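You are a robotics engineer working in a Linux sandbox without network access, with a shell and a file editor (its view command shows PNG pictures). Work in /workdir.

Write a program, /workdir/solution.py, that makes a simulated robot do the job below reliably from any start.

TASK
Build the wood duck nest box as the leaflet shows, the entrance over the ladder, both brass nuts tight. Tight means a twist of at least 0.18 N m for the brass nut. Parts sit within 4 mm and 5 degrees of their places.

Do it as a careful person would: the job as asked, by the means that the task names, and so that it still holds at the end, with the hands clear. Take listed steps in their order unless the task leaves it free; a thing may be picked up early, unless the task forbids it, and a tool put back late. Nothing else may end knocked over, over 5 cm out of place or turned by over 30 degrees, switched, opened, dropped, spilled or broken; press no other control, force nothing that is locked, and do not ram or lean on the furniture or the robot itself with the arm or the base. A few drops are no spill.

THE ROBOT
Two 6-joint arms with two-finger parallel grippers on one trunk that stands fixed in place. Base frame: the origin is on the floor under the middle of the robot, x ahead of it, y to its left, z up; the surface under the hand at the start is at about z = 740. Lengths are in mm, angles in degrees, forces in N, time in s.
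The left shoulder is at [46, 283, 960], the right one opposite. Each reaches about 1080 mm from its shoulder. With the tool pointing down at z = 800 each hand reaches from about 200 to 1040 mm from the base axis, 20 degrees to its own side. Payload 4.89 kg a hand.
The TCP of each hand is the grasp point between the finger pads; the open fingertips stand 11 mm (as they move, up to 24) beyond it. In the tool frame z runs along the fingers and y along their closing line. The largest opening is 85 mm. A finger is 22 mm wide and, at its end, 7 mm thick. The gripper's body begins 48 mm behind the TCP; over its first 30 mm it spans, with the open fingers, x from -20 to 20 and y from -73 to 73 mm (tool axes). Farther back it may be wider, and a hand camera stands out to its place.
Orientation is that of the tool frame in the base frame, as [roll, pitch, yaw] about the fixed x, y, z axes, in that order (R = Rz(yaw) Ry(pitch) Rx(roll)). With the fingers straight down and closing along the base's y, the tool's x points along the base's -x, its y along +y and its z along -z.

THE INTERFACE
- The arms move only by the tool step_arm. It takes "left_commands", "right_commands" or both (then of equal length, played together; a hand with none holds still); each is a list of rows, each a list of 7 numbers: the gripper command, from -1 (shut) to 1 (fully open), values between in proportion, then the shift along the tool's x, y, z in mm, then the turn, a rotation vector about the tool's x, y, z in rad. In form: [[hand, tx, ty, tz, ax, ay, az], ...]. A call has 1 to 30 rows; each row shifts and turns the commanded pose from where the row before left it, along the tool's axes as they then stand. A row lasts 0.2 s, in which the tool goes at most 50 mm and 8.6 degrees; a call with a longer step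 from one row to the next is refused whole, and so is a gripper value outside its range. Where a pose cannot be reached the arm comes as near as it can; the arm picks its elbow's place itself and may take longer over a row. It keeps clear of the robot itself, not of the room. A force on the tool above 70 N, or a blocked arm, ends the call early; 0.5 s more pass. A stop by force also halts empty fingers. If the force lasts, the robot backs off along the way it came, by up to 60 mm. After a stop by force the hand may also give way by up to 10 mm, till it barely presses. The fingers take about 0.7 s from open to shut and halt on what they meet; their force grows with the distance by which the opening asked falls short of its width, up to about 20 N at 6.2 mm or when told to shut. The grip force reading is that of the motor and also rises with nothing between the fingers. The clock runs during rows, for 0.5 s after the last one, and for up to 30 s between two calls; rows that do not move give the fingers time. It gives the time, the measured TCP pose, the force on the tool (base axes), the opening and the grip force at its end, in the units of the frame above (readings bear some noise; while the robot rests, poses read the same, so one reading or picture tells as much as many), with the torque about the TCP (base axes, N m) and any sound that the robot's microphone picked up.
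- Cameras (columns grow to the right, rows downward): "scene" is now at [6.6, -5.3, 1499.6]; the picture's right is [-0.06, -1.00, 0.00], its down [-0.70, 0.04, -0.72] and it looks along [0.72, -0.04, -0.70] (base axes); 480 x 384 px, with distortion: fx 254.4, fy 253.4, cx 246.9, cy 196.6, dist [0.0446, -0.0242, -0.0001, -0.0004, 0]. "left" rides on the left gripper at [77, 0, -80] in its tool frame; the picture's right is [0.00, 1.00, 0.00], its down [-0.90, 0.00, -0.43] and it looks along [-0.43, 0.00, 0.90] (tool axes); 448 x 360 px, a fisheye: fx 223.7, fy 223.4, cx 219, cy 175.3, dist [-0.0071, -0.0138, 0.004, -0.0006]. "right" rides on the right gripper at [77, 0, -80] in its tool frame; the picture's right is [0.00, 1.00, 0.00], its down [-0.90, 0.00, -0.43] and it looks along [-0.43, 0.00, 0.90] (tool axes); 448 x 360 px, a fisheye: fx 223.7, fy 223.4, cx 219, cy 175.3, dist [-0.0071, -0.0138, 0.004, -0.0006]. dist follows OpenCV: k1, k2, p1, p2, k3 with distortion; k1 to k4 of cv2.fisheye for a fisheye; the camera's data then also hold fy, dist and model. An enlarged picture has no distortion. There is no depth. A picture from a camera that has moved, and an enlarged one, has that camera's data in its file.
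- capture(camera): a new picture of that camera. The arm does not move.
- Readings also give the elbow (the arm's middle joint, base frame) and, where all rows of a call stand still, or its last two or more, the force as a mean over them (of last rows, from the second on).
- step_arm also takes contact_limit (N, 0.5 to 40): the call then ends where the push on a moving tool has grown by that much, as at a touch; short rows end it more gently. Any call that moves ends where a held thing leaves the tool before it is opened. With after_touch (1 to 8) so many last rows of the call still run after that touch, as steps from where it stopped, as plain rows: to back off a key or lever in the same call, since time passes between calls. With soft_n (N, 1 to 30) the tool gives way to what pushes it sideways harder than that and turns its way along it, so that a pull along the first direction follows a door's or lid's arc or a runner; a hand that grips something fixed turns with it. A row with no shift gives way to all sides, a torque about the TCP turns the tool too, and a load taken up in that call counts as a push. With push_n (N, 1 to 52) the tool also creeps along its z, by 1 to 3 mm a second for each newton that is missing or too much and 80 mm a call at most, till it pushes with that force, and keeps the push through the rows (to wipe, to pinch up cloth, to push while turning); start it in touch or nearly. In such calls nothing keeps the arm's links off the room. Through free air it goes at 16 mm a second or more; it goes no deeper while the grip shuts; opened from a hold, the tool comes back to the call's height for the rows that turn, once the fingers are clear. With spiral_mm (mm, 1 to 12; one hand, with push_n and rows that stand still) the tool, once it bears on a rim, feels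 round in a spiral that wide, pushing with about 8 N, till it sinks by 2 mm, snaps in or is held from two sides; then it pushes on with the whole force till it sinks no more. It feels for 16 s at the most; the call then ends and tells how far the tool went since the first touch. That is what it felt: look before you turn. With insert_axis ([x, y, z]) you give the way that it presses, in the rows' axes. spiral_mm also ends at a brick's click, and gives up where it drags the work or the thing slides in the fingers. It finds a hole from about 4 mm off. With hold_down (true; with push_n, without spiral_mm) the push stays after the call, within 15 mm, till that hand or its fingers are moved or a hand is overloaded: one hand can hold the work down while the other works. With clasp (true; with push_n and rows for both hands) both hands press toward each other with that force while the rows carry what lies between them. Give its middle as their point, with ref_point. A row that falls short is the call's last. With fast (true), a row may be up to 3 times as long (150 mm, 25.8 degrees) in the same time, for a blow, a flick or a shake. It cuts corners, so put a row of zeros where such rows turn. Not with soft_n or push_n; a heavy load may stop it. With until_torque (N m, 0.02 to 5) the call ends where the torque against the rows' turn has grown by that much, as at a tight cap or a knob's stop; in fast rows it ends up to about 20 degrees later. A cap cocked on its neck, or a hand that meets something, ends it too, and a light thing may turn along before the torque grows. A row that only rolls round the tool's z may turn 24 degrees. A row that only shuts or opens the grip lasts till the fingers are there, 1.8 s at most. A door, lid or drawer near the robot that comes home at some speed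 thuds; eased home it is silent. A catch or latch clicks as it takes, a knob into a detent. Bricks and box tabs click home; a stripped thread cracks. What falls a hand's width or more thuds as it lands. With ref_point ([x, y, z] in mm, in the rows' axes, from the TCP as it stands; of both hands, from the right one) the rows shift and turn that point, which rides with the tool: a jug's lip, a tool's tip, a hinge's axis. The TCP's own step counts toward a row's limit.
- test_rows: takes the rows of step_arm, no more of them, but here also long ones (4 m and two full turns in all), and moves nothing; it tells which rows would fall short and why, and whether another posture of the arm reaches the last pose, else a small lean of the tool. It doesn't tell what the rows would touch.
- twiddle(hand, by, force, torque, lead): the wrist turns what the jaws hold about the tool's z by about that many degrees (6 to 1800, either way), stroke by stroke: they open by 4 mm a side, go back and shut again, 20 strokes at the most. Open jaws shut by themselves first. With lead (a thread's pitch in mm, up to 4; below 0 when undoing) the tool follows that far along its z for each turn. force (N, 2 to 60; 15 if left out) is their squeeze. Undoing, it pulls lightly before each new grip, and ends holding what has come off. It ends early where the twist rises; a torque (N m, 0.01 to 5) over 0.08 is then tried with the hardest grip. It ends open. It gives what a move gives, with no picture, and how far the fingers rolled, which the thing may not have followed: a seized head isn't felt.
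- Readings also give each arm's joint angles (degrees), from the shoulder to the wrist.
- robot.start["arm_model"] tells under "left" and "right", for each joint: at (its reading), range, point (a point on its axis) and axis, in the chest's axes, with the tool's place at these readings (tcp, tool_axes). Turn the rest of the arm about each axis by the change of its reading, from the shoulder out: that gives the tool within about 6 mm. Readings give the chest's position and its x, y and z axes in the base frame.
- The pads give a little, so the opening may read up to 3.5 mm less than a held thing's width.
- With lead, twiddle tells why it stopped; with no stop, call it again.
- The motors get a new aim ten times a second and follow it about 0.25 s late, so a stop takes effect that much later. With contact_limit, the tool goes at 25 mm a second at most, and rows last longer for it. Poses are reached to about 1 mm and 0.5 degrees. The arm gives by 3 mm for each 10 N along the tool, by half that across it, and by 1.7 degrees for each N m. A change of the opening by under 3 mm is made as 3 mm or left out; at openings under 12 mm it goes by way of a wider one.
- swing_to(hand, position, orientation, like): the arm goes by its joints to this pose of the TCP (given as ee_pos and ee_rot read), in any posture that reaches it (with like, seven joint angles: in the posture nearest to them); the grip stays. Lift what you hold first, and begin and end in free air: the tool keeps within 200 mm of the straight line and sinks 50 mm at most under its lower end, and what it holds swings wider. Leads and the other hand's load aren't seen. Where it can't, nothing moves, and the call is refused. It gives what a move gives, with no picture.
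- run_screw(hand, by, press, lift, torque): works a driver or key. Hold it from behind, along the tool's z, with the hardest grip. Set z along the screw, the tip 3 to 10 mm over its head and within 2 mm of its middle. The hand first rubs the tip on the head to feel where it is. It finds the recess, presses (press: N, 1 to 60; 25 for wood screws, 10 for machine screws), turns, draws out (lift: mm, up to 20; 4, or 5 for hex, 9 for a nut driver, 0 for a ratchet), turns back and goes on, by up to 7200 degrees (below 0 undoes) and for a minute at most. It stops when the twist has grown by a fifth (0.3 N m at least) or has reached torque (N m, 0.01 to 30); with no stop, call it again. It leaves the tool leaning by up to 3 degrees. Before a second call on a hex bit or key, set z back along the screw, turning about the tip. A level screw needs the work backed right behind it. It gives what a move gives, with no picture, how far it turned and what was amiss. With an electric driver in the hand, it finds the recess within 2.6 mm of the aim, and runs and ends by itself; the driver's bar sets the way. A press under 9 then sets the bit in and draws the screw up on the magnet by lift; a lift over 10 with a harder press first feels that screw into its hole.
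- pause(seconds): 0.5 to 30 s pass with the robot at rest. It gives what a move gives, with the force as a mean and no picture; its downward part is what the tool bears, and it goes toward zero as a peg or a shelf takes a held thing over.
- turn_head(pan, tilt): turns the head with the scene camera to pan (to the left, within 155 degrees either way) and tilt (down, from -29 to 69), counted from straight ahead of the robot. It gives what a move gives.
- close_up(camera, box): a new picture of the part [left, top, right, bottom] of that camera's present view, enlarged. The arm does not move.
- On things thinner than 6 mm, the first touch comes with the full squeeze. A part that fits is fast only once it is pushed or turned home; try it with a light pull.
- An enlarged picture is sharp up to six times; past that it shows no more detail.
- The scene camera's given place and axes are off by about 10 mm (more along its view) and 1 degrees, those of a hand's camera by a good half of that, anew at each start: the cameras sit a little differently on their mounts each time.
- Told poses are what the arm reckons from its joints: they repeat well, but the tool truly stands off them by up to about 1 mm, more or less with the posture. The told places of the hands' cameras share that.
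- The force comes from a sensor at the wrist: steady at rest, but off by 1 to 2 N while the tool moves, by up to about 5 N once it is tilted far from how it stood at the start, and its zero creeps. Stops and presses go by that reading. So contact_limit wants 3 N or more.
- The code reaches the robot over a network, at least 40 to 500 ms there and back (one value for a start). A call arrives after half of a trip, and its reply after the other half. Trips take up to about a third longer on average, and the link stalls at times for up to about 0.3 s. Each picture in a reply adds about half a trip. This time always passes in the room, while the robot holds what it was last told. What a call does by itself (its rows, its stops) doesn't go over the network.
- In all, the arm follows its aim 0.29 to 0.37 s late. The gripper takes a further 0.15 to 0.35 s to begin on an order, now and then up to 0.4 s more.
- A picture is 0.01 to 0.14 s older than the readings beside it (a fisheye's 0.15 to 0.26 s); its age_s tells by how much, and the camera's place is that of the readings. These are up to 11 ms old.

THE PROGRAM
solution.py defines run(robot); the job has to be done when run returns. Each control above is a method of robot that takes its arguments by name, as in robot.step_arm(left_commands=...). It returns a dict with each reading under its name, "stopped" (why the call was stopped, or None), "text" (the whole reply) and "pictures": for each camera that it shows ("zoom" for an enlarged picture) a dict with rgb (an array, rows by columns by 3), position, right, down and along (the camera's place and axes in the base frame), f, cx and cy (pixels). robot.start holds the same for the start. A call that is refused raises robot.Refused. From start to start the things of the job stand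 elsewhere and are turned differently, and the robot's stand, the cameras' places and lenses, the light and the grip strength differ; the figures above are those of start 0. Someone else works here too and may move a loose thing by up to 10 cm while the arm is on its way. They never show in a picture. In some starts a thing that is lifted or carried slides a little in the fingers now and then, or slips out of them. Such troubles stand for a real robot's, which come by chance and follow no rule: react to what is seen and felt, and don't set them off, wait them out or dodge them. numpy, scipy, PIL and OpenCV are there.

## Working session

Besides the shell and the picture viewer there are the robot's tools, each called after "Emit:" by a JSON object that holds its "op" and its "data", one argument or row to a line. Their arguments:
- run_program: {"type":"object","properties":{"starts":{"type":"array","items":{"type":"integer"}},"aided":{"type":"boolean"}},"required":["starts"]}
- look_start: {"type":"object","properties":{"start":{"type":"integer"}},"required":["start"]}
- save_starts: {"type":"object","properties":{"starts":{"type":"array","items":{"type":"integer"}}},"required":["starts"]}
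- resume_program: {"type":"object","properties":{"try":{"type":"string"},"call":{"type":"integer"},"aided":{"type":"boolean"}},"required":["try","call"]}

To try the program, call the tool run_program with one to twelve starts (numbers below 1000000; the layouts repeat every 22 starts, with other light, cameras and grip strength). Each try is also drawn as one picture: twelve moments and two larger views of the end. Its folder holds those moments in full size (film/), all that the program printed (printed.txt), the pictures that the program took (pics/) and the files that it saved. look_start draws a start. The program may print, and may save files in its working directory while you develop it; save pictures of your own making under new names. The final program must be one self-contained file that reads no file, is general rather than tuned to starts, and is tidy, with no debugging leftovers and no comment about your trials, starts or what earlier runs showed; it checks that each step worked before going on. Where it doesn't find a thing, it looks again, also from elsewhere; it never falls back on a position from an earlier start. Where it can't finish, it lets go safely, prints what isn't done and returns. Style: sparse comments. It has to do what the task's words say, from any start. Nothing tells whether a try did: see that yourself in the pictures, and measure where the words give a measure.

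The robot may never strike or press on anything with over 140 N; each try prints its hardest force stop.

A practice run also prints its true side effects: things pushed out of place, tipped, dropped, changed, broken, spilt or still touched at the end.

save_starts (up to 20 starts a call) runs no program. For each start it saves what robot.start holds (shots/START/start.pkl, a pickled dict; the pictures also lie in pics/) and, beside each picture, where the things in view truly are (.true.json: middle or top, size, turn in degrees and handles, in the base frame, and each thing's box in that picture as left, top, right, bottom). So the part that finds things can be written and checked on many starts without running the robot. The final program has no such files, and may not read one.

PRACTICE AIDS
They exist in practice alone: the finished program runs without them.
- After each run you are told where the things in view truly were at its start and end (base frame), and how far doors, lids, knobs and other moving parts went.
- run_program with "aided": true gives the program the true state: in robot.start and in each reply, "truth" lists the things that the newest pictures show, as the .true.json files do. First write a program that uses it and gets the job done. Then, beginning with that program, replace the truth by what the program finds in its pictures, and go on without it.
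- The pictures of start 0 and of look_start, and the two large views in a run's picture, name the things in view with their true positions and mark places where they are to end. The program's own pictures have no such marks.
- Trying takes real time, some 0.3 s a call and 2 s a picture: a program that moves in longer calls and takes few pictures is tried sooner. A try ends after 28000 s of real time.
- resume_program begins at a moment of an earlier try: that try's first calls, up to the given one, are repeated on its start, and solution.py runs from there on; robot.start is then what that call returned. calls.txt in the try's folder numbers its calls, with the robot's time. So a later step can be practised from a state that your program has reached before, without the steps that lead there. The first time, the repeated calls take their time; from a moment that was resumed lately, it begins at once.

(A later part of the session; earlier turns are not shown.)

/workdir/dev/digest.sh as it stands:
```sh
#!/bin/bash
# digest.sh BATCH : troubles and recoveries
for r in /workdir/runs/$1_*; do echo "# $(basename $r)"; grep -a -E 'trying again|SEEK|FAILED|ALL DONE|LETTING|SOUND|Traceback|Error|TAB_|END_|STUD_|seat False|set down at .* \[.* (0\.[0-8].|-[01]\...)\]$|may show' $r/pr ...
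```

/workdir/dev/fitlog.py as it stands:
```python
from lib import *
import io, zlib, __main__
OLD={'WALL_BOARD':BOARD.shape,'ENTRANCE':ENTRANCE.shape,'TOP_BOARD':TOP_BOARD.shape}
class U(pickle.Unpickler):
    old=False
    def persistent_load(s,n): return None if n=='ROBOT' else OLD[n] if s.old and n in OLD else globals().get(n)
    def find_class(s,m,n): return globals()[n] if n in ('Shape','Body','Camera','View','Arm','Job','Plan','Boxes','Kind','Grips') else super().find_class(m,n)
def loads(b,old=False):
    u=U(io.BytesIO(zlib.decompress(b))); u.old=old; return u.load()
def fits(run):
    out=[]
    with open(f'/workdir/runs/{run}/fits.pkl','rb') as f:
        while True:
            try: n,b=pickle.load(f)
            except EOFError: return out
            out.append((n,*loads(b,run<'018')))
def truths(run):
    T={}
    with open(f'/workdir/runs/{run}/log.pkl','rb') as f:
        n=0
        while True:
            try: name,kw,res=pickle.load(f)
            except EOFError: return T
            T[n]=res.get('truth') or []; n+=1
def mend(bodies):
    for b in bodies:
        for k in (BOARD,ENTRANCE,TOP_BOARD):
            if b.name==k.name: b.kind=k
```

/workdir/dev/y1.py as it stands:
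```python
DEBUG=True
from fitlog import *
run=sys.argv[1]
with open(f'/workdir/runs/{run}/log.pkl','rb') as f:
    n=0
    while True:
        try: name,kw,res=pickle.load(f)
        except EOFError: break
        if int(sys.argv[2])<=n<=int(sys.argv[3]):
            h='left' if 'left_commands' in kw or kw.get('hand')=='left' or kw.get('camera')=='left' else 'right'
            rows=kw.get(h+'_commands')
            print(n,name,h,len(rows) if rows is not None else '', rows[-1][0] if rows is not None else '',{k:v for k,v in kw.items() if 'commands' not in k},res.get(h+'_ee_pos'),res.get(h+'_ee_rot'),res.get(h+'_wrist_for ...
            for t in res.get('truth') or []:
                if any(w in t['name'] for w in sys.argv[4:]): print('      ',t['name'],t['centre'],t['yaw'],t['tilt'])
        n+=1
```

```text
start 101: the program ran to its end; ended at 1270 s after 404 calls; force stops 0; side effects: none; picture: runs/025_start101/film.png
truly, at the start (base frame, mm): nest box floor middle [891.0, 46.0, 777.0], turned -108.0 degrees; wall board middle [740.0, 297.0, 804.0], turned 0.0 degrees; wall board middle [740.0, -197.0, 804.0], turned 0.0 degrees; wall board middle [740.0, 341.0, 804.0], turned 0.0 degrees; wall board middle [740.0, -241.0, 804.0], turned 0.0 degrees; wall board middle [740.0, 385.0, 804.0], turned 0.0 degrees; wall board middle [740.0, -285.0, 804.0], turned 0.0 degrees; wall board middle [740.0, 429.0, 804.0], turned 0.0 degrees; wall board middle [740.0, -329.0, 804.0], turned 0.0 degrees; entrance board middle [740.0, 253.0, 804.0], turned 0.0 degrees; wall board middle [740.0, -153.0, 804.0], turned 0.0 degrees; wall board middle [740.0, 473.0, 804.0], turned 0.0 degrees; wall board middle [740.0, -373.0, 804.0], turned 0.0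 degrees; top board middle [740.0, 517.0, 795.0], turned 0.0 degrees; top board middle [740.0, -417.0, 795.0], turned 0.0 degrees; duckling ladder middle [668.0, 40.0, 749.0], turned -14.0 degrees
truly, at the end (base frame, mm): nest box floor middle [682.0, 32.0, 777.0], turned 180.0 degrees; wall board middle [682.0, 130.0, 814.0], turned 0.0 degrees; wall board middle [584.0, 33.0, 869.0], turned 90.0 degrees; wall board middle [779.0, 32.0, 869.0], turned 90.0 degrees; wall board middle [682.0, -65.0, 924.0], turned 0.0 degrees; wall board middle [682.0, 130.0, 924.0], turned 180.0 degrees; wall board middle [584.0, 33.0, 979.0], turned 90.0 degrees; wall board middle [780.0, 32.0, 979.0], turned -90.0 degrees; wall board middle [682.0, -64.0, 1034.0], turned 0.0 degrees; entrance board middle [683.0, 131.0, 1034.0], turned 0.0 degrees; wall board middle [682.0, -65.0, 814.0], turned 0.0 degrees; wall board middle [780.0, 32.0, 1089.0], turned -90.0 degrees; wall board middle [585.0, 34.0, 1089.0], turned 90.0 degrees; top board middle [682.0, 131.0, 1135.0], turned -1.0 degrees; top board middle [682.0, -64.0, 1135.0], turned 0.0 degrees; duckling ladder middle [682.0, 106.0, 859.0], turned 0.0 degrees
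------------------------------------------------------------------------------------------------------------------------------------------------------------------------------------------------------------------------------------------------------------------------------------------------------------------------------------------------------------------------------------------------------------------------------------------------------------------------------------------------------------------------------------------------------------------------------------------------------------------------------------------------------------------------------------------------------------------------------------------------------------------------------------------------------------------------------------------------------------------------------------------------------------------------------------------------------------------------------------------------------------------------------------------------------------------------------------------------------------------------------------------------------------------------------------------------------------------------------------------------------------------------------------------------------------------------------------------------------------------------------------------------------------------------------------------------------------------------------------------------------------------------------------------------------------------------------------------------------------------------------------------------------------------------------------------------------------------------------------------------------------------------------------------------------------------------------------------------------------------------------------------------------------------------------------------------------------------------------------------------------------------------------------------------------------------------------------------------------------------------------------------------------------------------------------------------------------------------------------------------------------------------------------------------------------------------------------------------------------------------------------------------------------------------------------------------------------------------------------------------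-------------------------------------------------------------------------------------
 404 ALL DONE

start 102: the program ran to its end; ended at 1293 s after 421 calls; force stops 0; side effects: none; picture: runs/025_start102/film.png
truly, at the start (base frame, mm): nest box floor middle [991.0, -16.0, 777.0], turned 169.0 degrees; wall board middle [740.0, 247.0, 804.0], turned 0.0 degrees; wall board middle [740.0, -247.0, 804.0], turned 0.0 degrees; wall board middle [740.0, 291.0, 804.0], turned 0.0 degrees; wall board middle [740.0, -291.0, 804.0], turned 0.0 degrees; wall board middle [740.0, 335.0, 804.0], turned 0.0 degrees; wall board middle [740.0, -335.0, 804.0], turned 0.0 degrees; wall board middle [740.0, 379.0, 804.0], turned 0.0 degrees; wall board middle [740.0, -379.0, 804.0], turned 0.0 degrees; entrance board middle [740.0, 203.0, 804.0], turned 0.0 degrees; wall board middle [740.0, -203.0, 804.0], turned 0.0 degrees; wall board middle [740.0, 423.0, 804.0], turned 0.0 degrees; wall board middle [740.0, -423.0, 804.0], turned 0.0 degrees; top board middle [740.0, 467.0, 795.0], turned 0.0 degrees; top board middle [740.0, -467.0, 795.0], turned 0.0 degrees; duckling ladder middle [700.0, 24.0, 749.0], turned -10.0 degrees
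truly, at the end (base frame, mm): nest box floor middle [683.0, -1.0, 777.0], turned 180.0 degrees; wall board middle [683.0, 97.0, 814.0], turned 0.0 degrees; wall board middle [781.0, -1.0, 869.0], turned 90.0 degrees; wall board middle [586.0, -1.0, 869.0], turned 90.0 degrees; wall board middle [683.0, -98.0, 924.0], turned 0.0 degrees; wall board middle [684.0, 97.0, 924.0], turned 0.0 degrees; wall board middle [781.0, -1.0, 979.0], turned 90.0 degrees; wall board middle [586.0, 0.0, 979.0], turned -90.0 degrees; wall board middle [683.0, -98.0, 1034.0], turned 0.0 degrees; entrance board middle [683.0, 97.0, 1034.0], turned 0.0 degrees; wall board middle [683.0, -98.0, 814.0], turned 0.0 degrees; wall board middle [586.0, 0.0, 1089.0], turned -90.0 degrees; wall board middle [781.0, 0.0, 1089.0], turned 90.0 degrees; top board middle [682.0, 98.0, 1135.0], turned 0.0 degrees; top board middle [683.0, -97.0, 1135.0], turned 0.0 degrees; duckling ladder middle [683.0, 75.0, 859.0], turned 0.0 degrees
---------------------------------------------------------------------------------------------------------------------------------------------------------------------------------------------------------------------------------------------------------------------------------------------------------------------------------------------------------------------------------------------------------------------------------------------------------------------------------------------------------------------------------------------------------------------------------------------------------------------------------------------------------------------------------------------------------------------------------------------------------------------------------------------------------------------------------------------------------------------------------------------------------------------------------------------------------------------------------------------------------------------------------------------------------------------------------------------------------------------------------------------------------------------------------------------------------------------------------------------------------------------------------------------------------------------------------------------------------------------------------------------------------------------------------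----------------------------------------------------------------------------------------------------------------------------------------------------------------------------------------------------------------------------------------------------------------------------------------------------------------------------------------------------------------------------------------------------------------------------------------------------------------------------------------------------------------------------------------------------------------------------------------------------------------------------------------------------------------------------------------------------------------------------------------------------------------------------------------------------------------------------------------------------------------------------------------------------------------------------------------------------------------------------------------------------------------------------------------------------------------------------------------------------------------------------------------------------
 421 ALL DONE

start 103: the program ran to its end; ended at 1080 s after 361 calls; force stops 0; side effects: none; picture: runs/025_start103/film.png
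truly, at the start (base frame, mm): nest box floor middle [916.0, 7.0, 777.0], turned 13.0 degrees; wall board middle [740.0, 247.0, 804.0], turned 0.0 degrees; wall board middle [740.0, -247.0, 804.0], turned 0.0 degrees; wall board middle [740.0, 291.0, 804.0], turned 0.0 degrees; wall board middle [740.0, -291.0, 804.0], turned 0.0 degrees; wall board middle [740.0, 335.0, 804.0], turned 0.0 degrees; wall board middle [740.0, -335.0, 804.0], turned 0.0 degrees; wall board middle [740.0, 379.0, 804.0], turned 0.0 degrees; wall board middle [740.0, -379.0, 804.0], turned 0.0 degrees; entrance board middle [740.0, 203.0, 804.0], turned 0.0 degrees; wall board middle [740.0, -203.0, 804.0], turned 0.0 degrees; wall board middle [740.0, 423.0, 804.0], turned 0.0 degrees; wall board middle [740.0, -423.0, 804.0], turned 0.0 degrees; top board middle [740.0, 467.0, 795.0], turned 0.0 degrees; top board middle [740.0, -467.0, 795.0], turned 0.0 degrees; duckling ladder middle [702.0, -9.0, 749.0], turned 1.0 degrees
truly, at the end (base frame, mm): nest box floor middle [683.0, 0.0, 777.0], turned 179.0 degrees; wall board middle [685.0, 98.0, 814.0], turned -1.0 degrees; wall board middle [586.0, 2.0, 869.0], turned 89.0 degrees; wall board middle [781.0, -2.0, 869.0], turned 89.0 degrees; wall board middle [682.0, -98.0, 924.0], turned -1.0 degrees; wall board middle [685.0, 97.0, 924.0], turned -1.0 degrees; wall board middle [586.0, 1.0, 979.0], turned 89.0 degrees; wall board middle [782.0, -1.0, 979.0], turned -91.0 degrees; wall board middle [682.0, -98.0, 1034.0], turned -1.0 degrees; entrance board middle [686.0, 97.0, 1034.0], turned -1.0 degrees; wall board middle [682.0, -97.0, 814.0], turned -1.0 degrees; wall board middle [782.0, -1.0, 1089.0], turned -91.0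 degrees; wall board middle [587.0, 1.0, 1089.0], turned 89.0 degrees; top board middle [686.0, 97.0, 1135.0], turned 0.0 degrees; top board middle [683.0, -98.0, 1135.0], turned 0.0 degrees; duckling ladder middle [685.0, 75.0, 859.0], turned 179.0 degrees
------------------------------------------------------------------------------------------------------------------------------------------------------------------------------------------------------------------------------------------------------------------------------------------------------------------------------------------------------------------------------------------------------------------------------------------------------------------------------------------------------------------------------------------------------------------------------------------------------------------------------------------------------------------------------------------------------------------------------------------------------------------------------------------------------------------------------------------------------------------------------------------------------------------------------------------------------------------------------------------------------------------------------------------------------------------------------------------------------------------------------------------------------------------------------------------------------------------------------------------------------------------------------------------------------------------------------------------------------------------------------------------------------------------------------------------------------------------------------------------------------------------------------------------------------------------------------------------------------------------------------------------------------------------------------------------------------------------------------------------------------------------------------------------------------------------------------------------------------------------------------------------------------------------------------------------------------------------------------------------------------------------------------------------------------------------------------------------------------------------------------------------------------------------------------------------------------------------------------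-------------------------------------------------------------------------------------------------------------------------------------------------------------------------------------------------------------------------------------------------------------------------------------------------------------------------------------------------------
 361 ALL DONE

start 104: the program ran to its end; ended at 998 s after 317 calls; force stops 0; side effects: none; picture: runs/025_start104/film.png
truly, at the start (base frame, mm): nest box floor middle [982.0, 118.0, 777.0], turned -85.0 degrees; wall board middle [740.0, 397.0, 804.0], turned 0.0 degrees; wall board middle [740.0, -97.0, 804.0], turned 0.0 degrees; wall board middle [740.0, 441.0, 804.0], turned 0.0 degrees; wall board middle [740.0, -141.0, 804.0], turned 0.0 degrees; wall board middle [740.0, 485.0, 804.0], turned 0.0 degrees; wall board middle [740.0, -185.0, 804.0], turned 0.0 degrees; wall board middle [740.0, 529.0, 804.0], turned 0.0 degrees; wall board middle [740.0, -229.0, 804.0], turned 0.0 degrees; entrance board middle [740.0, 353.0, 804.0], turned 0.0 degrees; wall board middle [740.0, -53.0, 804.0], turned 0.0 degrees; wall board middle [740.0, 573.0, 804.0], turned 0.0 degrees; wall board middle [740.0, -273.0, 804.0], turned 0.0 degrees; top board middle [740.0, 617.0, 795.0], turned 0.0 degrees; top board middle [740.0, -317.0, 795.0], turned 0.0 degrees; duckling ladder middle [685.0, 222.0, 749.0], turned -5.0 degrees
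truly, at the end (base frame, mm): nest box floor middle [680.0, 115.0, 777.0], turned 180.0 degrees; wall board middle [681.0, 213.0, 814.0], turned 0.0 degrees; wall board middle [583.0, 116.0, 869.0], turned 90.0 degrees; wall board middle [778.0, 115.0, 869.0], turned 90.0 degrees; wall board middle [681.0, 17.0, 924.0], turned 0.0 degrees; wall board middle [682.0, 213.0, 924.0], turned 0.0 degrees; wall board middle [584.0, 115.0, 979.0], turned 90.0 degrees; wall board middle [779.0, 114.0, 979.0], turned -90.0 degrees; wall board middle [682.0, 17.0, 1034.0], turned 0.0 degrees; entrance board middle [682.0, 212.0, 1034.0], turned 0.0 degrees; wall board middle [680.0, 17.0, 814.0], turned 0.0 degrees; wall board middle [779.0, 114.0, 1089.0], turned -90.0 degrees; wall board middle [584.0, 115.0, 1089.0], turned 90.0 degrees; top board middle [681.0, 212.0, 1135.0], turned 0.0 degrees; top board middle [682.0, 17.0, 1135.0], turned 0.0 degrees; duckling ladder middle [680.0, 190.0, 859.0], turned -1.0 degrees
---------------------------------------------------------------------------------------------------------------------------------------------------------------------------------------------------------------------------------------------------------------------------------------------------------------------------------------------------------------------------------------------------------------------------------------------------------------------------------------------------------------------------------------------------------------------------------------------------------------------------------------------------------------------------------------------------------------------------------------------------------------------------------------------------------------------------------------------------------------------------------------------------------------------------------------------------------------------------------------------------------------------------------------------------------------------------------------------------------------------------------------------------------------------------------------------------------------------------------------------------------------------------------------------------------------------------------------------------------------------------------------------------------------------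----------------------------------------------------------------------------------------------------------------------------------------------------------------------------------------------------------------------------------------------------------------------------------------------------------------------------------------------------------------------------------------------------------------------------------------------------------------------------------------------------------------------------------------------------------------------------------------------------------------------------------------------------------------------------------------------------------------------------------------------------------------------------------------------------------------------------------------------------------------------------------------------------------------------------------------------------------------------------------------------------------------------------------------------------------------------------------------------------------------------------------------------------------------
 317 ALL DONE

start 105: the program ran to its end; ended at 1185 s after 400 calls; force stops 0; side effects: none; picture: runs/025_start105/film.png
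truly, at the start (base frame, mm): nest box floor middle [861.0, 89.0, 777.0], turned -178.0 degrees; wall board middle [740.0, 297.0, 804.0], turned 0.0 degrees; wall board middle [740.0, -197.0, 804.0], turned 0.0 degrees; wall board middle [740.0, 341.0, 804.0], turned 0.0 degrees; wall board middle [740.0, -241.0, 804.0], turned 0.0 degrees; wall board middle [740.0, 385.0, 804.0], turned 0.0 degrees; wall board middle [740.0, -285.0, 804.0], turned 0.0 degrees; wall board middle [740.0, 429.0, 804.0], turned 0.0 degrees; wall board middle [740.0, -329.0, 804.0], turned 0.0 degrees; entrance board middle [740.0, 253.0, 804.0], turned 0.0 degrees; wall board middle [740.0, -153.0, 804.0], turned 0.0 degrees; wall board middle [740.0, 473.0, 804.0], turned 0.0 degrees; wall board middle [740.0, -373.0, 804.0], turned 0.0 degrees; top board middle [740.0, 517.0, 795.0], turned 0.0 degrees; top board middle [740.0, -417.0, 795.0], turned 0.0 degrees; duckling ladder middle [662.0, 16.0, 749.0], turned -1.0 degrees
truly, at the end (base frame, mm): nest box floor middle [681.0, 31.0, 777.0], turned -179.0 degrees; wall board middle [679.0, 128.0, 814.0], turned 0.0 degrees; wall board middle [583.0, 29.0, 869.0], turned 91.0 degrees; wall board middle [778.0, 31.0, 869.0], turned 91.0 degrees; wall board middle [682.0, -67.0, 924.0], turned 1.0 degrees; wall board middle [679.0, 128.0, 924.0], turned 0.0 degrees; wall board middle [582.0, 29.0, 979.0], turned 91.0 degrees; wall board middle [778.0, 31.0, 979.0], turned -89.0 degrees; wall board middle [682.0, -68.0, 1034.0], turned 1.0 degrees; entrance board middle [679.0, 127.0, 1034.0], turned 1.0 degrees; wall board middle [682.0, -68.0, 814.0], turned 1.0 degrees; wall board middle [778.0, 31.0, 1089.0], turned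 -89.0 degrees; wall board middle [583.0, 27.0, 1089.0], turned 91.0 degrees; top board middle [679.0, 127.0, 1135.0], turned 1.0 degrees; top board middle [683.0, -68.0, 1135.0], turned 1.0 degrees; duckling ladder middle [679.0, 106.0, 859.0], turned -179.0 degrees
--------------------------------------------------------------------------------------------------------------------------------------------------------------------------------------------------------------------------------------------------------------------------------------------------------------------------------------------------------------------------------------------------------------------------------------------------------------------------------------------------------------------------------------------------------------------------------------------------------------------------------------------------------------------------------------------------------------------------------------------------------------------------------------------------------------------------------------------------------------------------------------------------------------------------------------------------------------------------------------------------------------------------------------------------------------------------------------------------------------------------------------------------------------------------------------------------------------------------------------------------------------------------------------------------------------------------------------------------------------------------------------------------------------------------------------------------------------------------------------------------------------------------------------------------------------------------------------------------------------------------------------------------------------------------------------------------------------------------------------------------------------------------------------------------------------------------------------------------------------------------------------------------------------------------------------------------------------------------------------------------------------------------------------------------------------------------------------------------------------------------------------------------------------------------------------------------------------------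-----------------------------------------------------------------------------------------------------------------------------------------------------------------------------------------------------------------------------------------------------------------------------------------------------------------------------------------------------------------
 400 ALL DONE

start 106: the program ran to its end; ended at 1047 s after 343 calls; force stops 0; side effects: none; picture: runs/025_start106/film.png
truly, at the start (base frame, mm): nest box floor middle [859.0, -59.0, 777.0], turned 9.0 degrees; wall board middle [740.0, 197.0, 804.0], turned 0.0 degrees; wall board middle [740.0, -297.0, 804.0], turned 0.0 degrees; wall board middle [740.0, 241.0, 804.0], turned 0.0 degrees; wall board middle [740.0, -341.0, 804.0], turned 0.0 degrees; wall board middle [740.0, 285.0, 804.0], turned 0.0 degrees; wall board middle [740.0, -385.0, 804.0], turned 0.0 degrees; wall board middle [740.0, 329.0, 804.0], turned 0.0 degrees; wall board middle [740.0, -429.0, 804.0], turned 0.0 degrees; entrance board middle [740.0, 153.0, 804.0], turned 0.0 degrees; wall board middle [740.0, -253.0, 804.0], turned 0.0 degrees; wall board middle [740.0, 373.0, 804.0], turned 0.0 degrees; wall board middle [740.0, -473.0, 804.0], turned 0.0 degrees; top board middle [740.0, 417.0, 795.0], turned 0.0 degrees; top board middle [740.0, -517.0, 795.0], turned 0.0 degrees; duckling ladder middle [636.0, -41.0, 749.0], turned 0.0 degrees
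truly, at the end (base frame, mm): nest box floor middle [680.0, -49.0, 777.0], turned 179.0 degrees; wall board middle [681.0, 48.0, 814.0], turned -1.0 degrees; wall board middle [777.0, -51.0, 869.0], turned 89.0 degrees; wall board middle [582.0, -47.0, 869.0], turned 89.0 degrees; wall board middle [679.0, -147.0, 924.0], turned -1.0 degrees; wall board middle [682.0, 48.0, 924.0], turned -1.0 degrees; wall board middle [778.0, -51.0, 979.0], turned 89.0 degrees; wall board middle [583.0, -47.0, 979.0], turned -91.0 degrees; wall board middle [679.0, -147.0, 1034.0], turned -1.0 degrees; entrance board middle [681.0, 49.0, 1034.0], turned -1.0 degrees; wall board middle [679.0, -147.0, 814.0], turned -1.0 degrees; wall board middle [582.0, -47.0, 1089.0], turned -91.0 degrees; wall board middle [777.0, -51.0, 1089.0], turned 89.0 degrees; top board middle [681.0, 48.0, 1135.0], turned -1.0 degrees; top board middle [678.0, -147.0, 1135.0], turned -1.0 degrees; duckling ladder middle [681.0, 26.0, 859.0], turned -1.0 degrees
----------------------------------------------------------------------------------------------------------------------------------------------------------------------------------------------------------------------------------------------------------------------------------------------------------------------------------------------------------------------------------------------------------------------------------------------------------------------------------------------------------------------------------------------------------------------------------------------------------------------------------------------------------------------------------------------------------------------------------------------------------------------------------------------------------------------------------------------------------------------------------------------------------------------------------------------------------------------------------------------------------------------------------------------------------------------------------------------------------------------------------------------------------------------------------------------------------------------------------------------------------------------------------------------------------------------------------------------------------------------------------------------------------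---------------------------------------------------------------------------------------------------------------------------------------------------------------------------------------------------------------------------------------------------------------------------------------------------------------------------------------------------------------------------------------------------------------------------------------------------------------------------------------------------------------------------------------------------------------------------------------------------------------------------------------------------------------------------------------------------------------------------------------------------------------------------------------------------------------------------------------------------------------------------------------------------------------------------------------------------------------------------------------------------------------------------------------------------------------------------------------------------------------------------------------------------------------------------
 343 ALL DONE

start 107: the program ran to its end; ended at 1576 s after 512 calls; force stops 0; side effects: none; picture: runs/025_start107/film.png
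truly, at the start (base frame, mm): nest box floor middle [856.0, 11.0, 777.0], turned -95.0 degrees; wall board middle [740.0, 247.0, 804.0], turned 0.0 degrees; wall board middle [740.0, -247.0, 804.0], turned 0.0 degrees; wall board middle [740.0, 291.0, 804.0], turned 0.0 degrees; wall board middle [740.0, -291.0, 804.0], turned 0.0 degrees; wall board middle [740.0, 335.0, 804.0], turned 0.0 degrees; wall board middle [740.0, -335.0, 804.0], turned 0.0 degrees; wall board middle [740.0, 379.0, 804.0], turned 0.0 degrees; wall board middle [740.0, -379.0, 804.0], turned 0.0 degrees; entrance board middle [740.0, 203.0, 804.0], turned 0.0 degrees; wall board middle [740.0, -203.0, 804.0], turned 0.0 degrees; wall board middle [740.0, 423.0, 804.0], turned 0.0 degrees; wall board middle [740.0, -423.0, 804.0], turned 0.0 degrees; top board middle [740.0, 467.0, 795.0], turned 0.0 degrees; top board middle [740.0, -467.0, 795.0], turned 0.0 degrees; duckling ladder middle [665.0, 17.0, 749.0], turned -9.0 degrees
truly, at the end (base frame, mm): nest box floor middle [682.0, 1.0, 777.0], turned -179.0 degrees; wall board middle [682.0, 99.0, 814.0], turned 1.0 degrees; wall board middle [585.0, 0.0, 869.0], turned 90.0 degrees; wall board middle [780.0, 2.0, 869.0], turned 90.0 degrees; wall board middle [684.0, -97.0, 924.0], turned 0.0 degrees; wall board middle [682.0, 98.0, 924.0], turned 0.0 degrees; wall board middle [585.0, -1.0, 979.0], turned 91.0 degrees; wall board middle [780.0, 2.0, 979.0], turned -89.0 degrees; wall board middle [683.0, -97.0, 1034.0], turned 1.0 degrees; entrance board middle [681.0, 98.0, 1034.0], turned 1.0 degrees; wall board middle [683.0, -97.0, 814.0], turned 1.0 degrees; wall board middle [779.0, 1.0, 1089.0], turned -89.0 degrees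; wall board middle [584.0, -1.0, 1089.0], turned 91.0 degrees; top board middle [680.0, 98.0, 1135.0], turned 0.0 degrees; top board middle [682.0, -97.0, 1135.0], turned 1.0 degrees; duckling ladder middle [681.0, 76.0, 859.0], turned 0.0 degrees
---------------------------------------------------------------------------------------------------------------------------------------------------------------------------------------------------------------------------------------------------------------------------------------------------------------------------------------------------------------------------------------------------------------------------------------------------------------------------------------------------------------------------------------------------------------------------------------------------------------------------------------------------------------------------------------------------------------------------------------------------------------------------------------------------------------------------------------------------------------------------------------------------------------------------------------------------------------------------------------------------------------------------------------------------------------------------------------------------------------------------------------------------------------------------------------------------------------------------------------------------------------------------------------------------------------------------------------------------------------------------------------------------------------------------------------------------------------------------------------------------------------------------------------------------------------------------------------------------------------------------------------------------------------------------------------------------------------------------------------------------------------------------------------------------------------------------------------------------------------------------------------------------------------------------------------------------------------------------------------------------------------------------------------------------------------------------------------------------------------------------------------------------------------------------------------------------------------------------------------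----------------------------------------------------------------------------------------------------------------------------------------------------------------------------------------------------------------------------------------------------------------------------------------------------------------------------------------------
 512 ALL DONE
```

```bash
cd /workdir; cp -r src src_bak_1130; dev/digest.sh 025 16; grep -h "twiddle" runs/025_*/printed.txt | sed -e 's/.*twiddle \([a-z]*\).*} \[\([^]]*\)\].*-> \(.\{0,70\}\).*|/\1 \2 \3 |/' | grep -i "torque" | cut -c1-140
```

```text
# 025_start100
 318 ALL DONE
# 025_start101
the ladder slipped out of the left hand
  61   SEEK ladder True middle [666.6 35.1 749.0] -114 z [-0.00 -0.00 1.00]
the left hand missed the ladder
  73   SEEK ladder True middle [645.1 -38.3 749.0] -113 z [-0.00 0.00 1.00]
the wall board slipped out of the left hand
 167   SEEK wall board True middle [709.2 320.9 776.3] -2 z [0.03 1.00 0.00]
 172   took wall board TAB_GRIPS left at [707.1 265.4 776.4] -2 [0.03 1.00 0.00] off [-0.1 0.0 0.1 -0.3 0.1 -0.2] gap 19.2
 181   set down at [938.2 -6.8 747.5] -30 [0.50 0.87 0.00]
 186   took wall board TAB_GRIPS left at [937.3 -6.6 747.4] -31 [0.51 0.86 -0.00] off [0.4 0.0 -0.6 0.2 -0.4 -0.0] gap 19.2
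 404 ALL DONE
# 025_start102
the nut slipped out of the left hand
  37   SEEK nut False middle [810.7 104.4 746.1] 0 z [-0.00 -0.00 1.00]
  43   SEEK nut True middle [841.1 182.3 746.1] 0 z [-0.00 -0.00 1.00]
  49   SEEK nut True middle [844.0 187.6 753.6] 115 z [-0.43 -0.76 0.49]
  55   SEEK nut True middle [844.8 187.5 752.6] 115 z [-0.43 -0.76 0.49]
  61   SEEK nut True middle [844.2 187.6 753.0] -68 z [-0.45 -0.75 0.48]
  67   SEEK nut True middle [844.4 187.6 752.5] -68 z [-0.45 -0.75 0.48]
  73   SEEK nut True middle [843.6 187.7 754.7] -67 z [-0.44 -0.76 0.48]
  79   SEEK nut True middle [844.4 187.3 752.4] -67 z [-0.44 -0.76 0.48]
  85   SEEK nut True middle [844.3 187.5 753.1] -68 z [-0.44 -0.76 0.49]
the wall board slipped out of the left hand
 234   SEEK wall board True middle [736.9 379.1 803.5] -1 z [-0.00 -0.00 1.00]
the batten slipped out of the right hand
 360   SEEK batten True middle [899.3 -422.7 746.0] 65 z [-0.00 -0.00 1.00]
the nut is not where it was
 398   SEEK nut True middle [849.3 195.8 746.1] 0 z [-0.00 -0.00 1.00]
# 025_start103
the wall board slipped out of the right hand
 148   SEEK wall board True middle [719.3 -290.2 803.9] 180 z [-0.00 -0.00 1.00]
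the top board slipped out of the right hand
 263   SEEK top board True middle [737.6 -466.5 786.8] -180 z [0.00 0.00 1.00]
the roof half slipped out of the right hand
 302   SEEK roof half True middle [993.4 -261.9 753.0] 14 z [0.00 -0.00 1.00]
 361 ALL DONE
# 025_start104
 317 ALL DONE
# 025_start105
the wall board slipped out of the right hand
 113   SEEK wall board True middle [736.9 -197.8 804.1] -180 z [0.00 0.00 1.00]
the entrance board slipped out of the left hand
 201   SEEK entrance board True middle [722.0 298.1 776.6] 1 z [0.02 -1.00 0.00]
 206   took entrance board TAB_GRIPS left at [721.0 353.7 776.5] 1 [0.02 -1.00 -0.00] off [-0.5 0.0 -0.1 0.3 0.2 0.1] gap 19.2
 215   set down at [845.1 117.5 850.0] -90 [-0.00 0.00 -1.00]
the top board slipped out of the right hand
 291   SEEK top board True middle [778.2 -368.8 777.0] 1 z [0.02 -1.00 0.05]
 296   took top board STUD_GRIPS right at [777.5 -330.6 776.0] 1 [0.02 -1.00 0.04] off [0.2 -0.0 0.1 -0.0 -0.3 -0.0] gap 5.1
 400 ALL DONE
# 025_start106
 343 ALL DONE
# 025_start107
the ladder is not seen in its place
  66   SEEK ladder False middle [781.3 17.7 875.5] 127 z [-1.00 0.09 -0.00]
  73   SEEK ladder True middle [788.5 20.3 867.5] 116 z [-1.00 0.06 0.03]
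the ladder is not where it was
  81   SEEK ladder False middle [788.5 20.3 867.5] 116 z [-1.00 0.06 0.03]
  88   SEEK ladder True middle [788.0 16.7 867.5] 160 z [-1.00 0.07 0.05]
the ladder is not where it was
  97   SEEK ladder False middle [788.0 16.7 867.5] 160 z [-1.00 0.07 0.05]
 105   SEEK ladder True middle [788.0 16.2 867.7] 164 z [-1.00 0.07 0.05]
the ladder is not where it was
 124   SEEK ladder True middle [648.8 -20.8 749.0] 91 z [0.00 -0.00 1.00]
the wall board slipped out of the left hand
 161   SEEK wall board True middle [736.7 247.3 802.9] -0 z [-0.00 -0.01 1.00]
the wall board slipped out of the left hand
 315   SEEK wall board True middle [738.6 423.5 803.5] -0 z [-0.00 0.00 1.00]
the roof half is not where it was
# 025_start96
 174   seat False [-0.3 0.5 26.5 0.3 0.1 -1.4] box [683.1 32.2 740.0] 0.5
 243   seat False [6.0 1.6 12.9 -0.4 -0.1 0.0] box [683.1 32.2 740.0] 0.5
 340 ALL DONE
# 025_start97
 319 ALL DONE
# 025_start98
the nut slipped out of the right hand
  48   SEEK nut True middle [609.7 -159.6 746.1] -132 z [-0.00 -0.00 1.00]
  54   SEEK nut True middle [609.8 -159.2 746.1] -130 z [0.00 -0.00 1.00]
the wall board slipped out of the left hand
 191   SEEK wall board True middle [712.4 403.2 823.6] -0 z [-0.00 0.35 0.94]
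 196   took wall board TAB_GRIPS left at [712.9 384.3 772.4] -0 [0.00 0.35 0.94] off [-0.1 0.0 -0.2 0.5 0.0 0.2] gap 19.1
the wall board slipped out of the left hand
 221   SEEK wall board True middle [852.1 151.1 795.0] -0 z [0.00 0.00 1.00]
the entrance board slipped out of the left hand
 246   SEEK entrance board True middle [734.7 203.1 804.5] -1 z [-0.00 -0.00 1.00]
the top board slipped out of the right hand
 322   SEEK top board True middle [782.3 -369.4 777.0] 0 z [0.01 -1.00 -0.01]
 327   took top board STUD_GRIPS right at [781.8 -331.0 776.7] 0 [0.01 -1.00 -0.01] off [-0.3 -0.0 -0.5 0.0 -0.2 0.3] gap 5.5
the batten slipped out of the right hand
 403   SEEK batten True middle [969.7 -535.4 746.0] 179 z [-0.00 -0.00 1.00]
 450 ALL DONE
# 025_start99
the wall board slipped out of the right hand
 111   SEEK wall board True middle [736.2 -164.7 797.0] -1 z [-0.00 0.86 0.52]
the wall board is not seen in its place
 159   SEEK wall board True middle [584.1 4.3 869.1] 87 z [-0.01 0.00 1.00]
the entrance board slipped out of the left hand
 236   SEEK entrance board True middle [706.6 301.9 776.3] -164 z [0.28 -0.96 0.01]
 241   took entrance board TAB_GRIPS left at [691.1 354.6 776.6] -164 [0.28 -0.96 0.00] off [-0.1 -0.0 0.4 0.1 0.0 0.4] gap 19.4
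 250   set down at [845.2 150.5 850.0] 90 [0.00 -0.00 -1.00]
the top board slipped out of the left hand
 313   SEEK top board True middle [742.9 532.0 754.9] -4 z [0.07 1.00 0.01]
 318   took top board STUD_GRIPS left at [740.2 494.2 755.0] -4 [0.07 1.00 0.00] off [1.0 -0.0 0.1 -0.1 -0.3 -0.4] gap 5.3
the roof half slipped out of the left hand
 394   SEEK roof half True middle [937.5 325.1 753.0] -91 z [-0.00 0.00 1.00]
the batten is not where it was
 415   SEEK batten True middle [834.3 -564.7 745.9] -162 z [-0.03 0.08 1.00]
the batten slipped out of the right hand
right 682.6 -31.9 1191.6 the twist at the wrist rose to the torque asked for  | 294.0
left 681.4 162.5 1194.6 the twist at the wrist rose to the torque asked for  | 261.0
right 683.4 -66.3 1192.2 the twist at the wrist rose to the torque asked for  | 129.0
left 682.2 129.6 1191.1 the twist at the wrist rose to the torque asked for  | 285.0
right 684.1 -98.3 1194.9 the twist at the wrist rose to the torque asked for  | 127.0
left 682.0 98.1 1195.8 the twist at the wrist rose to the torque asked for  | 127.0
right 681.2 -97.4 1194.9 the twist at the wrist rose to the torque asked for  | 279.0
left 686.4 96.6 1193.8 the twist at the wrist rose to the torque asked for  | 278.0
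left 681.8 17.4 1194.2 the twist at the wrist rose to the torque asked for  | 301.0
left 682.0 213.0 1194.1 the twist at the wrist rose to the torque asked for  | 314.0
right 681.8 -67.9 1192.1 the twist at the wrist rose to the torque asked for  | 114.0
left 678.7 126.8 1191.8 the twist at the wrist rose to the torque asked for  | 114.0
right 678.9 -146.4 1192.2 the twist at the wrist rose to the torque asked for  | 279.0
left 681.2 47.7 1191.9 the twist at the wrist rose to the torque asked for  | 233.0
right 683.0 -96.2 1194.1 the twist at the wrist rose to the torque asked for  | 280.0
left 680.4 97.6 1191.8 the twist at the wrist rose to the torque asked for  | 119.0
right 683.1 -66.2 1194.6 the twist at the wrist rose to the torque asked for  | 145.0
left 681.3 127.5 1194.3 the twist at the wrist rose to the torque asked for  | 328.0
right 682.6 -66.6 1194.8 the twist at the wrist rose to the torque asked for  | 302.0
left 682.3 127.0 1191.6 the twist at the wrist rose to the torque asked for  | 126.0
right 685.6 -98.5 1192.5 the twist at the wrist rose to the torque asked for  | 307.0
left 682.5 96.5 1195.1 the twist at the wrist rose to the torque asked for  | 313.0
right 679.6 -95.1 1194.9 the twist at the wrist rose to the torque asked for  | 331.0
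left 688.2 98.4 1194.7 the twist at the wrist rose to the torque asked for  | 323.0
```

View /workdir/runs/025_start107/film.png

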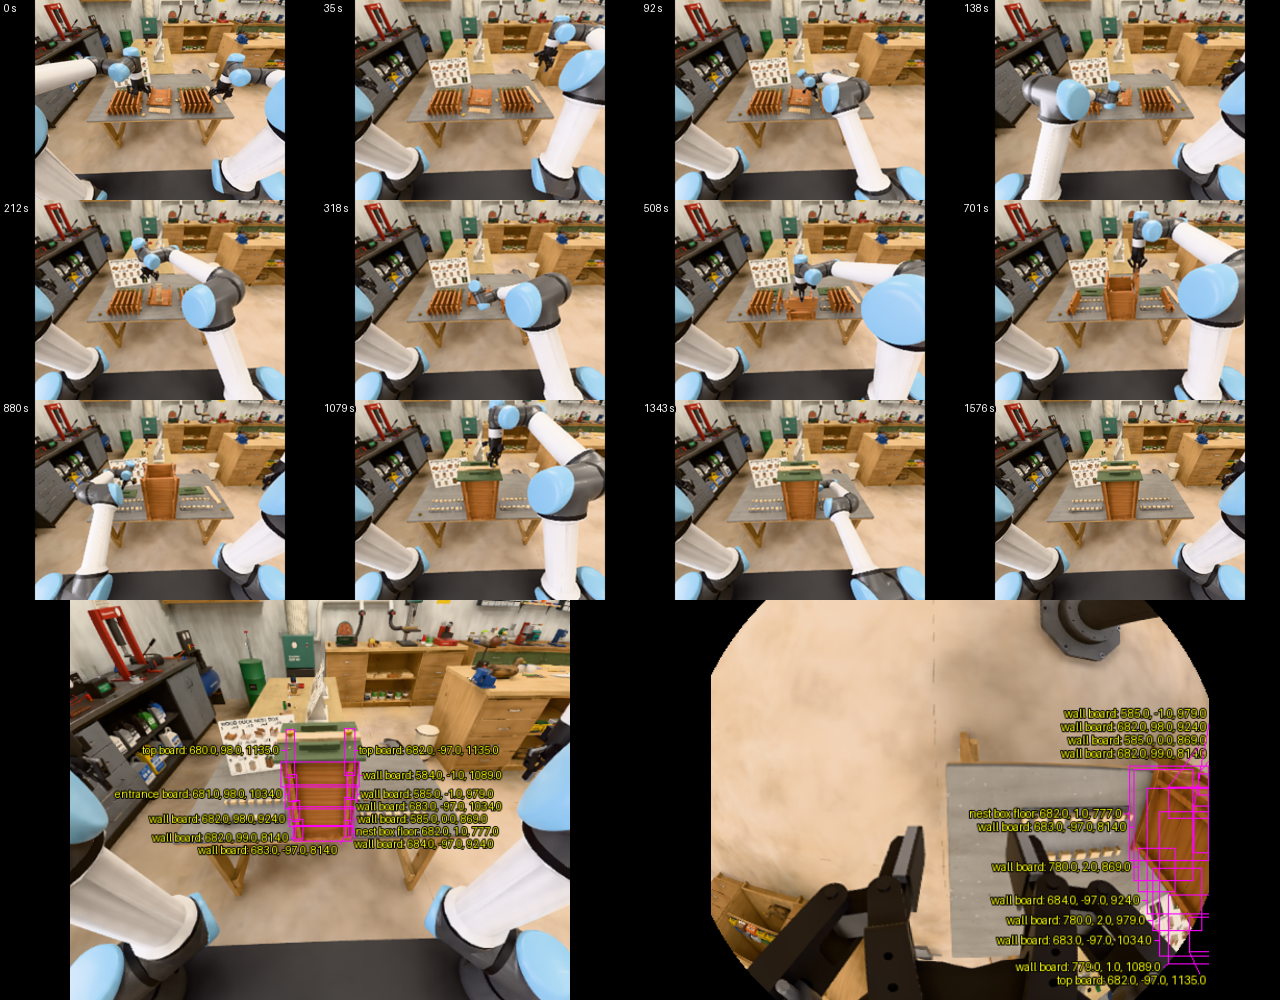

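```bash
cd /workdir; f(){ grep -av PADDING runs/025_start$1/printed.txt | awk -v a=$2 -v b=$3 '{if($1+0>0)n=$1+0} n>=a&&n<=b' | cut -c1-190; echo; }; f 107 48 135; f 101 50 66; cd dev; python y1.py 025_start107 55 125 ladder | grep -B1 "duckling" | grep -v "^--" | cut -c1-130 | awk '/duckling/{if($0!=last){print prev; print}; last=$0; next}{prev=$0}'
```

```text
  50    fit ladder [-0.5 -0.1 0.0 -0.0 -0.0 0.0] 0.71/476
  53   took ladder LADDER_GRIPS left at [664.6 17.3 740.0] -99 [0.00 0.00 1.00] grip [10.7 0.0 25.2] [-0.71 0.00 -0.71] off [0.9 0.0 -0.2 0.2 -0.2 0.3] gap 50.2
  55    fit ladder [-0.0 -0.4 0.4 -0.1 -0.4 0.2] 0.79/365
  55    fit floor [-0.2 0.8 -0.0 -0.0 -0.0 -0.1] 0.81/518
  57    step_arm left {'contact_limit': 6} [764.1 19.6 869.4] F [2.1 0.0 0.1] gap 50.2 -> CONTACT | 
  57   seat True [0.0 0.0 -0.8 -0.1 -0.2 0.1] box [855.2 10.9 740.0] 84.9
  60    fit ladder [0.5 0.1 -0.0 0.0 0.0 0.1] 0.43/401
the ladder is not seen in its place: trying again
  66   SEEK ladder False spot [790 17 803] middle [781.3 17.7 875.5] 127 x [-0.00 0.00 1.00] z [-1.00 0.09 -0.00]
  73   SEEK ladder True spot [790 17 803] middle [788.5 20.3 867.5] 116 x [-0.03 0.06 -1.00] z [-1.00 0.06 0.03]
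  75    fit ladder [-0.1 -0.4 -0.2 0.1 -0.3 0.2] 0.48/748
the ladder is not where it was: trying again
  81   SEEK ladder False spot [798 19 778] middle [788.5 20.3 867.5] 116 x [-0.03 0.06 -1.00] z [-1.00 0.06 0.03]
  88   SEEK ladder True spot [798 19 778] middle [788.0 16.7 867.5] 160 x [-0.05 0.02 -1.00] z [-1.00 0.07 0.05]
  91    fit ladder [-1.4 0.0 0.4 0.2 -0.3 0.1] 0.53/757
the ladder is not where it was: trying again
  97   SEEK ladder False spot [798 16 778] middle [788.0 16.7 867.5] 160 x [-0.05 0.02 -1.00] z [-1.00 0.07 0.05]
 105   SEEK ladder True spot [798 16 778] middle [788.0 16.2 867.7] 164 x [-0.05 0.02 -1.00] z [-1.00 0.07 0.05]
 108    fit ladder [-1.0 0.1 0.4 0.5 -0.1 0.2] 0.58/762
 111   took ladder LADDER_GRIPS right at [797.4 15.3 884.1] 167 [-1.00 0.07 0.06] grip [-9.7 0.0 25.8] [0.64 0.00 -0.77] off [0.2 -0.0 -1.1 -0.3 -0.0 0.0] gap 50.2
 115    step_arm right {'contact_limit': 4} [648.4 -1.1 770.2] F [1.0 0.6 -0.4] gap 50.2 -> CONTACT | 
 118    fit ladder [-1.2 1.4 0.0 -0.0 0.0 0.6] 0.45/619
the ladder is not where it was: trying again
 124   SEEK ladder True spot [648 -11 760] middle [648.8 -20.8 749.0] 91 x [-0.01 1.00 0.00] z [0.00 -0.00 1.00]
 126    fit ladder [0.9 1.3 0.0 -0.0 -0.0 -0.0] 0.79/480
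 129   took ladder LADDER_GRIPS right at [647.8 -35.8 740.0] 91 [0.00 -0.00 1.00] grip [10.7 0.0 25.2] [-0.71 0.00 -0.71] off [-0.1 0.0 -0.2 0.2 0.0 0.1] gap 50.2
 131    fit ladder [-0.3 1.2 1.1 -0.4 1.3 0.1] 0.86/374
 131    fit floor [0.9 -1.6 0.0 0.0 0.0 0.4] 0.78/571
 133    step_arm right {'contact_limit': 6} [764.9 18.1 871.9] F [-0.8 2.0 0.9] gap 50.2 -> CONTACT | 
 133   seat True [-0.0 -0.2 -0.1 -0.3 -0.2 -0.1] box [857.0 11.7 740.0] 85.2

  50    fit ladder [-0.0 0.2 0.0 -0.0 0.0 -0.1] 0.71/537
  53   took ladder LADDER_GRIPS left at [668.3 40.0 740.0] -105 [0.00 -0.00 1.00] grip [-4.3 0.0 25.2] [-0.71 0.00 -0.71] off [0.3 0.0 -0.4 0.3 -0.0 -0.2] gap 50.0
  54    step_arm left {} [693.4 48.5 830.4] F [0.4 -0.3 -0.5] gap 33.2 -> stopped in row 7 (left hand): the held thing left the tool; the commanded pose is now the measured one | 
the ladder slipped out of the left hand: trying again
  61   SEEK ladder True spot [669 40 760] middle [666.6 35.1 749.0] -114 x [-0.40 -0.92 -0.00] z [-0.00 -0.00 1.00]
  63    fit ladder [0.1 -0.1 0.0 -0.0 -0.0 -0.0] 0.82/513
  65    step_arm left {'contact_limit': 6} [669.9 39.9 769.7] F [1.2 -0.2 -0.7] gap 66.4 -> CONTACT | 
the left hand missed the ladder: trying again

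55 close_up left   {'camera': 'left', 'box': [94, 10, 344, 260]} None None None None None
       duckling ladder [781.0, 17.0, 899.0] 85.0 0
56 step_arm left 3 -1.0 {} [763.3, 19.8, 900.4] [-179.6, 45.0, 175.2] [0.8, -0.2, -1.4] 50.2 None
       duckling ladder [780.0, 18.0, 890.0] 85.0 0
57 step_arm left 5 -1.0 {'contact_limit': 6} [764.1, 19.6, 869.4] [-179.6, 45.0, 174.8] [2.1, 0.0, 0.1] 50.2 stopped in row 5 (lef
       duckling ladder [781.0, 18.0, 859.0] 85.0 0
58 step_arm left 1 0.5529411764705883 {} [764.0, 19.6, 869.4] [-179.6, 45.0, 174.8] [1.0, 0.6, -1.2] 66.5 None
       duckling ladder [786.0, 17.0, 859.0] 85.0 3
111 step_arm right 1 -1.0 {} [771.6, 16.7, 896.2] [-179.6, -46.7, -4.8] [-1.2, 1.5, 0.3] 50.2 None
       duckling ladder [787.0, 16.0, 859.0] 85.0 3
112 step_arm right 6 -1.0 {} [771.6, 16.6, 951.1] [-179.6, -46.6, -4.8] [-0.5, 1.2, -0.7] 50.2 None
       duckling ladder [787.0, 16.0, 914.0] 85.0 3
113 step_arm right 30 -1.0 {} [694.6, -13.8, 934.9] [-162.7, 28.9, 131.5] [1.0, 0.4, -0.3] 50.2 None
       duckling ladder [706.0, -45.0, 909.0] -147.0 77
114 step_arm right 9 -1.0 {} [648.8, -1.5, 800.7] [179.4, 40.0, 90.0] [1.1, 0.7, -0.6] 50.2 None
       duckling ladder [649.0, -38.0, 780.0] -179.0 87
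115 step_arm right 5 -1.0 {'contact_limit': 4} [648.4, -1.1, 770.2] [179.4, 40.0, 90.0] [1.0, 0.6, -0.4] 50.2 stopped in row 5 (ri
       duckling ladder [649.0, -38.0, 751.0] -180.0 89
116 step_arm right 1 0.5529411764705883 {} [648.6, -1.0, 770.6] [179.3, 40.0, 90.0] [0.9, 0.6, 0.3] 66.5 None
       duckling ladder [649.0, -37.0, 749.0] -179.0 90
```

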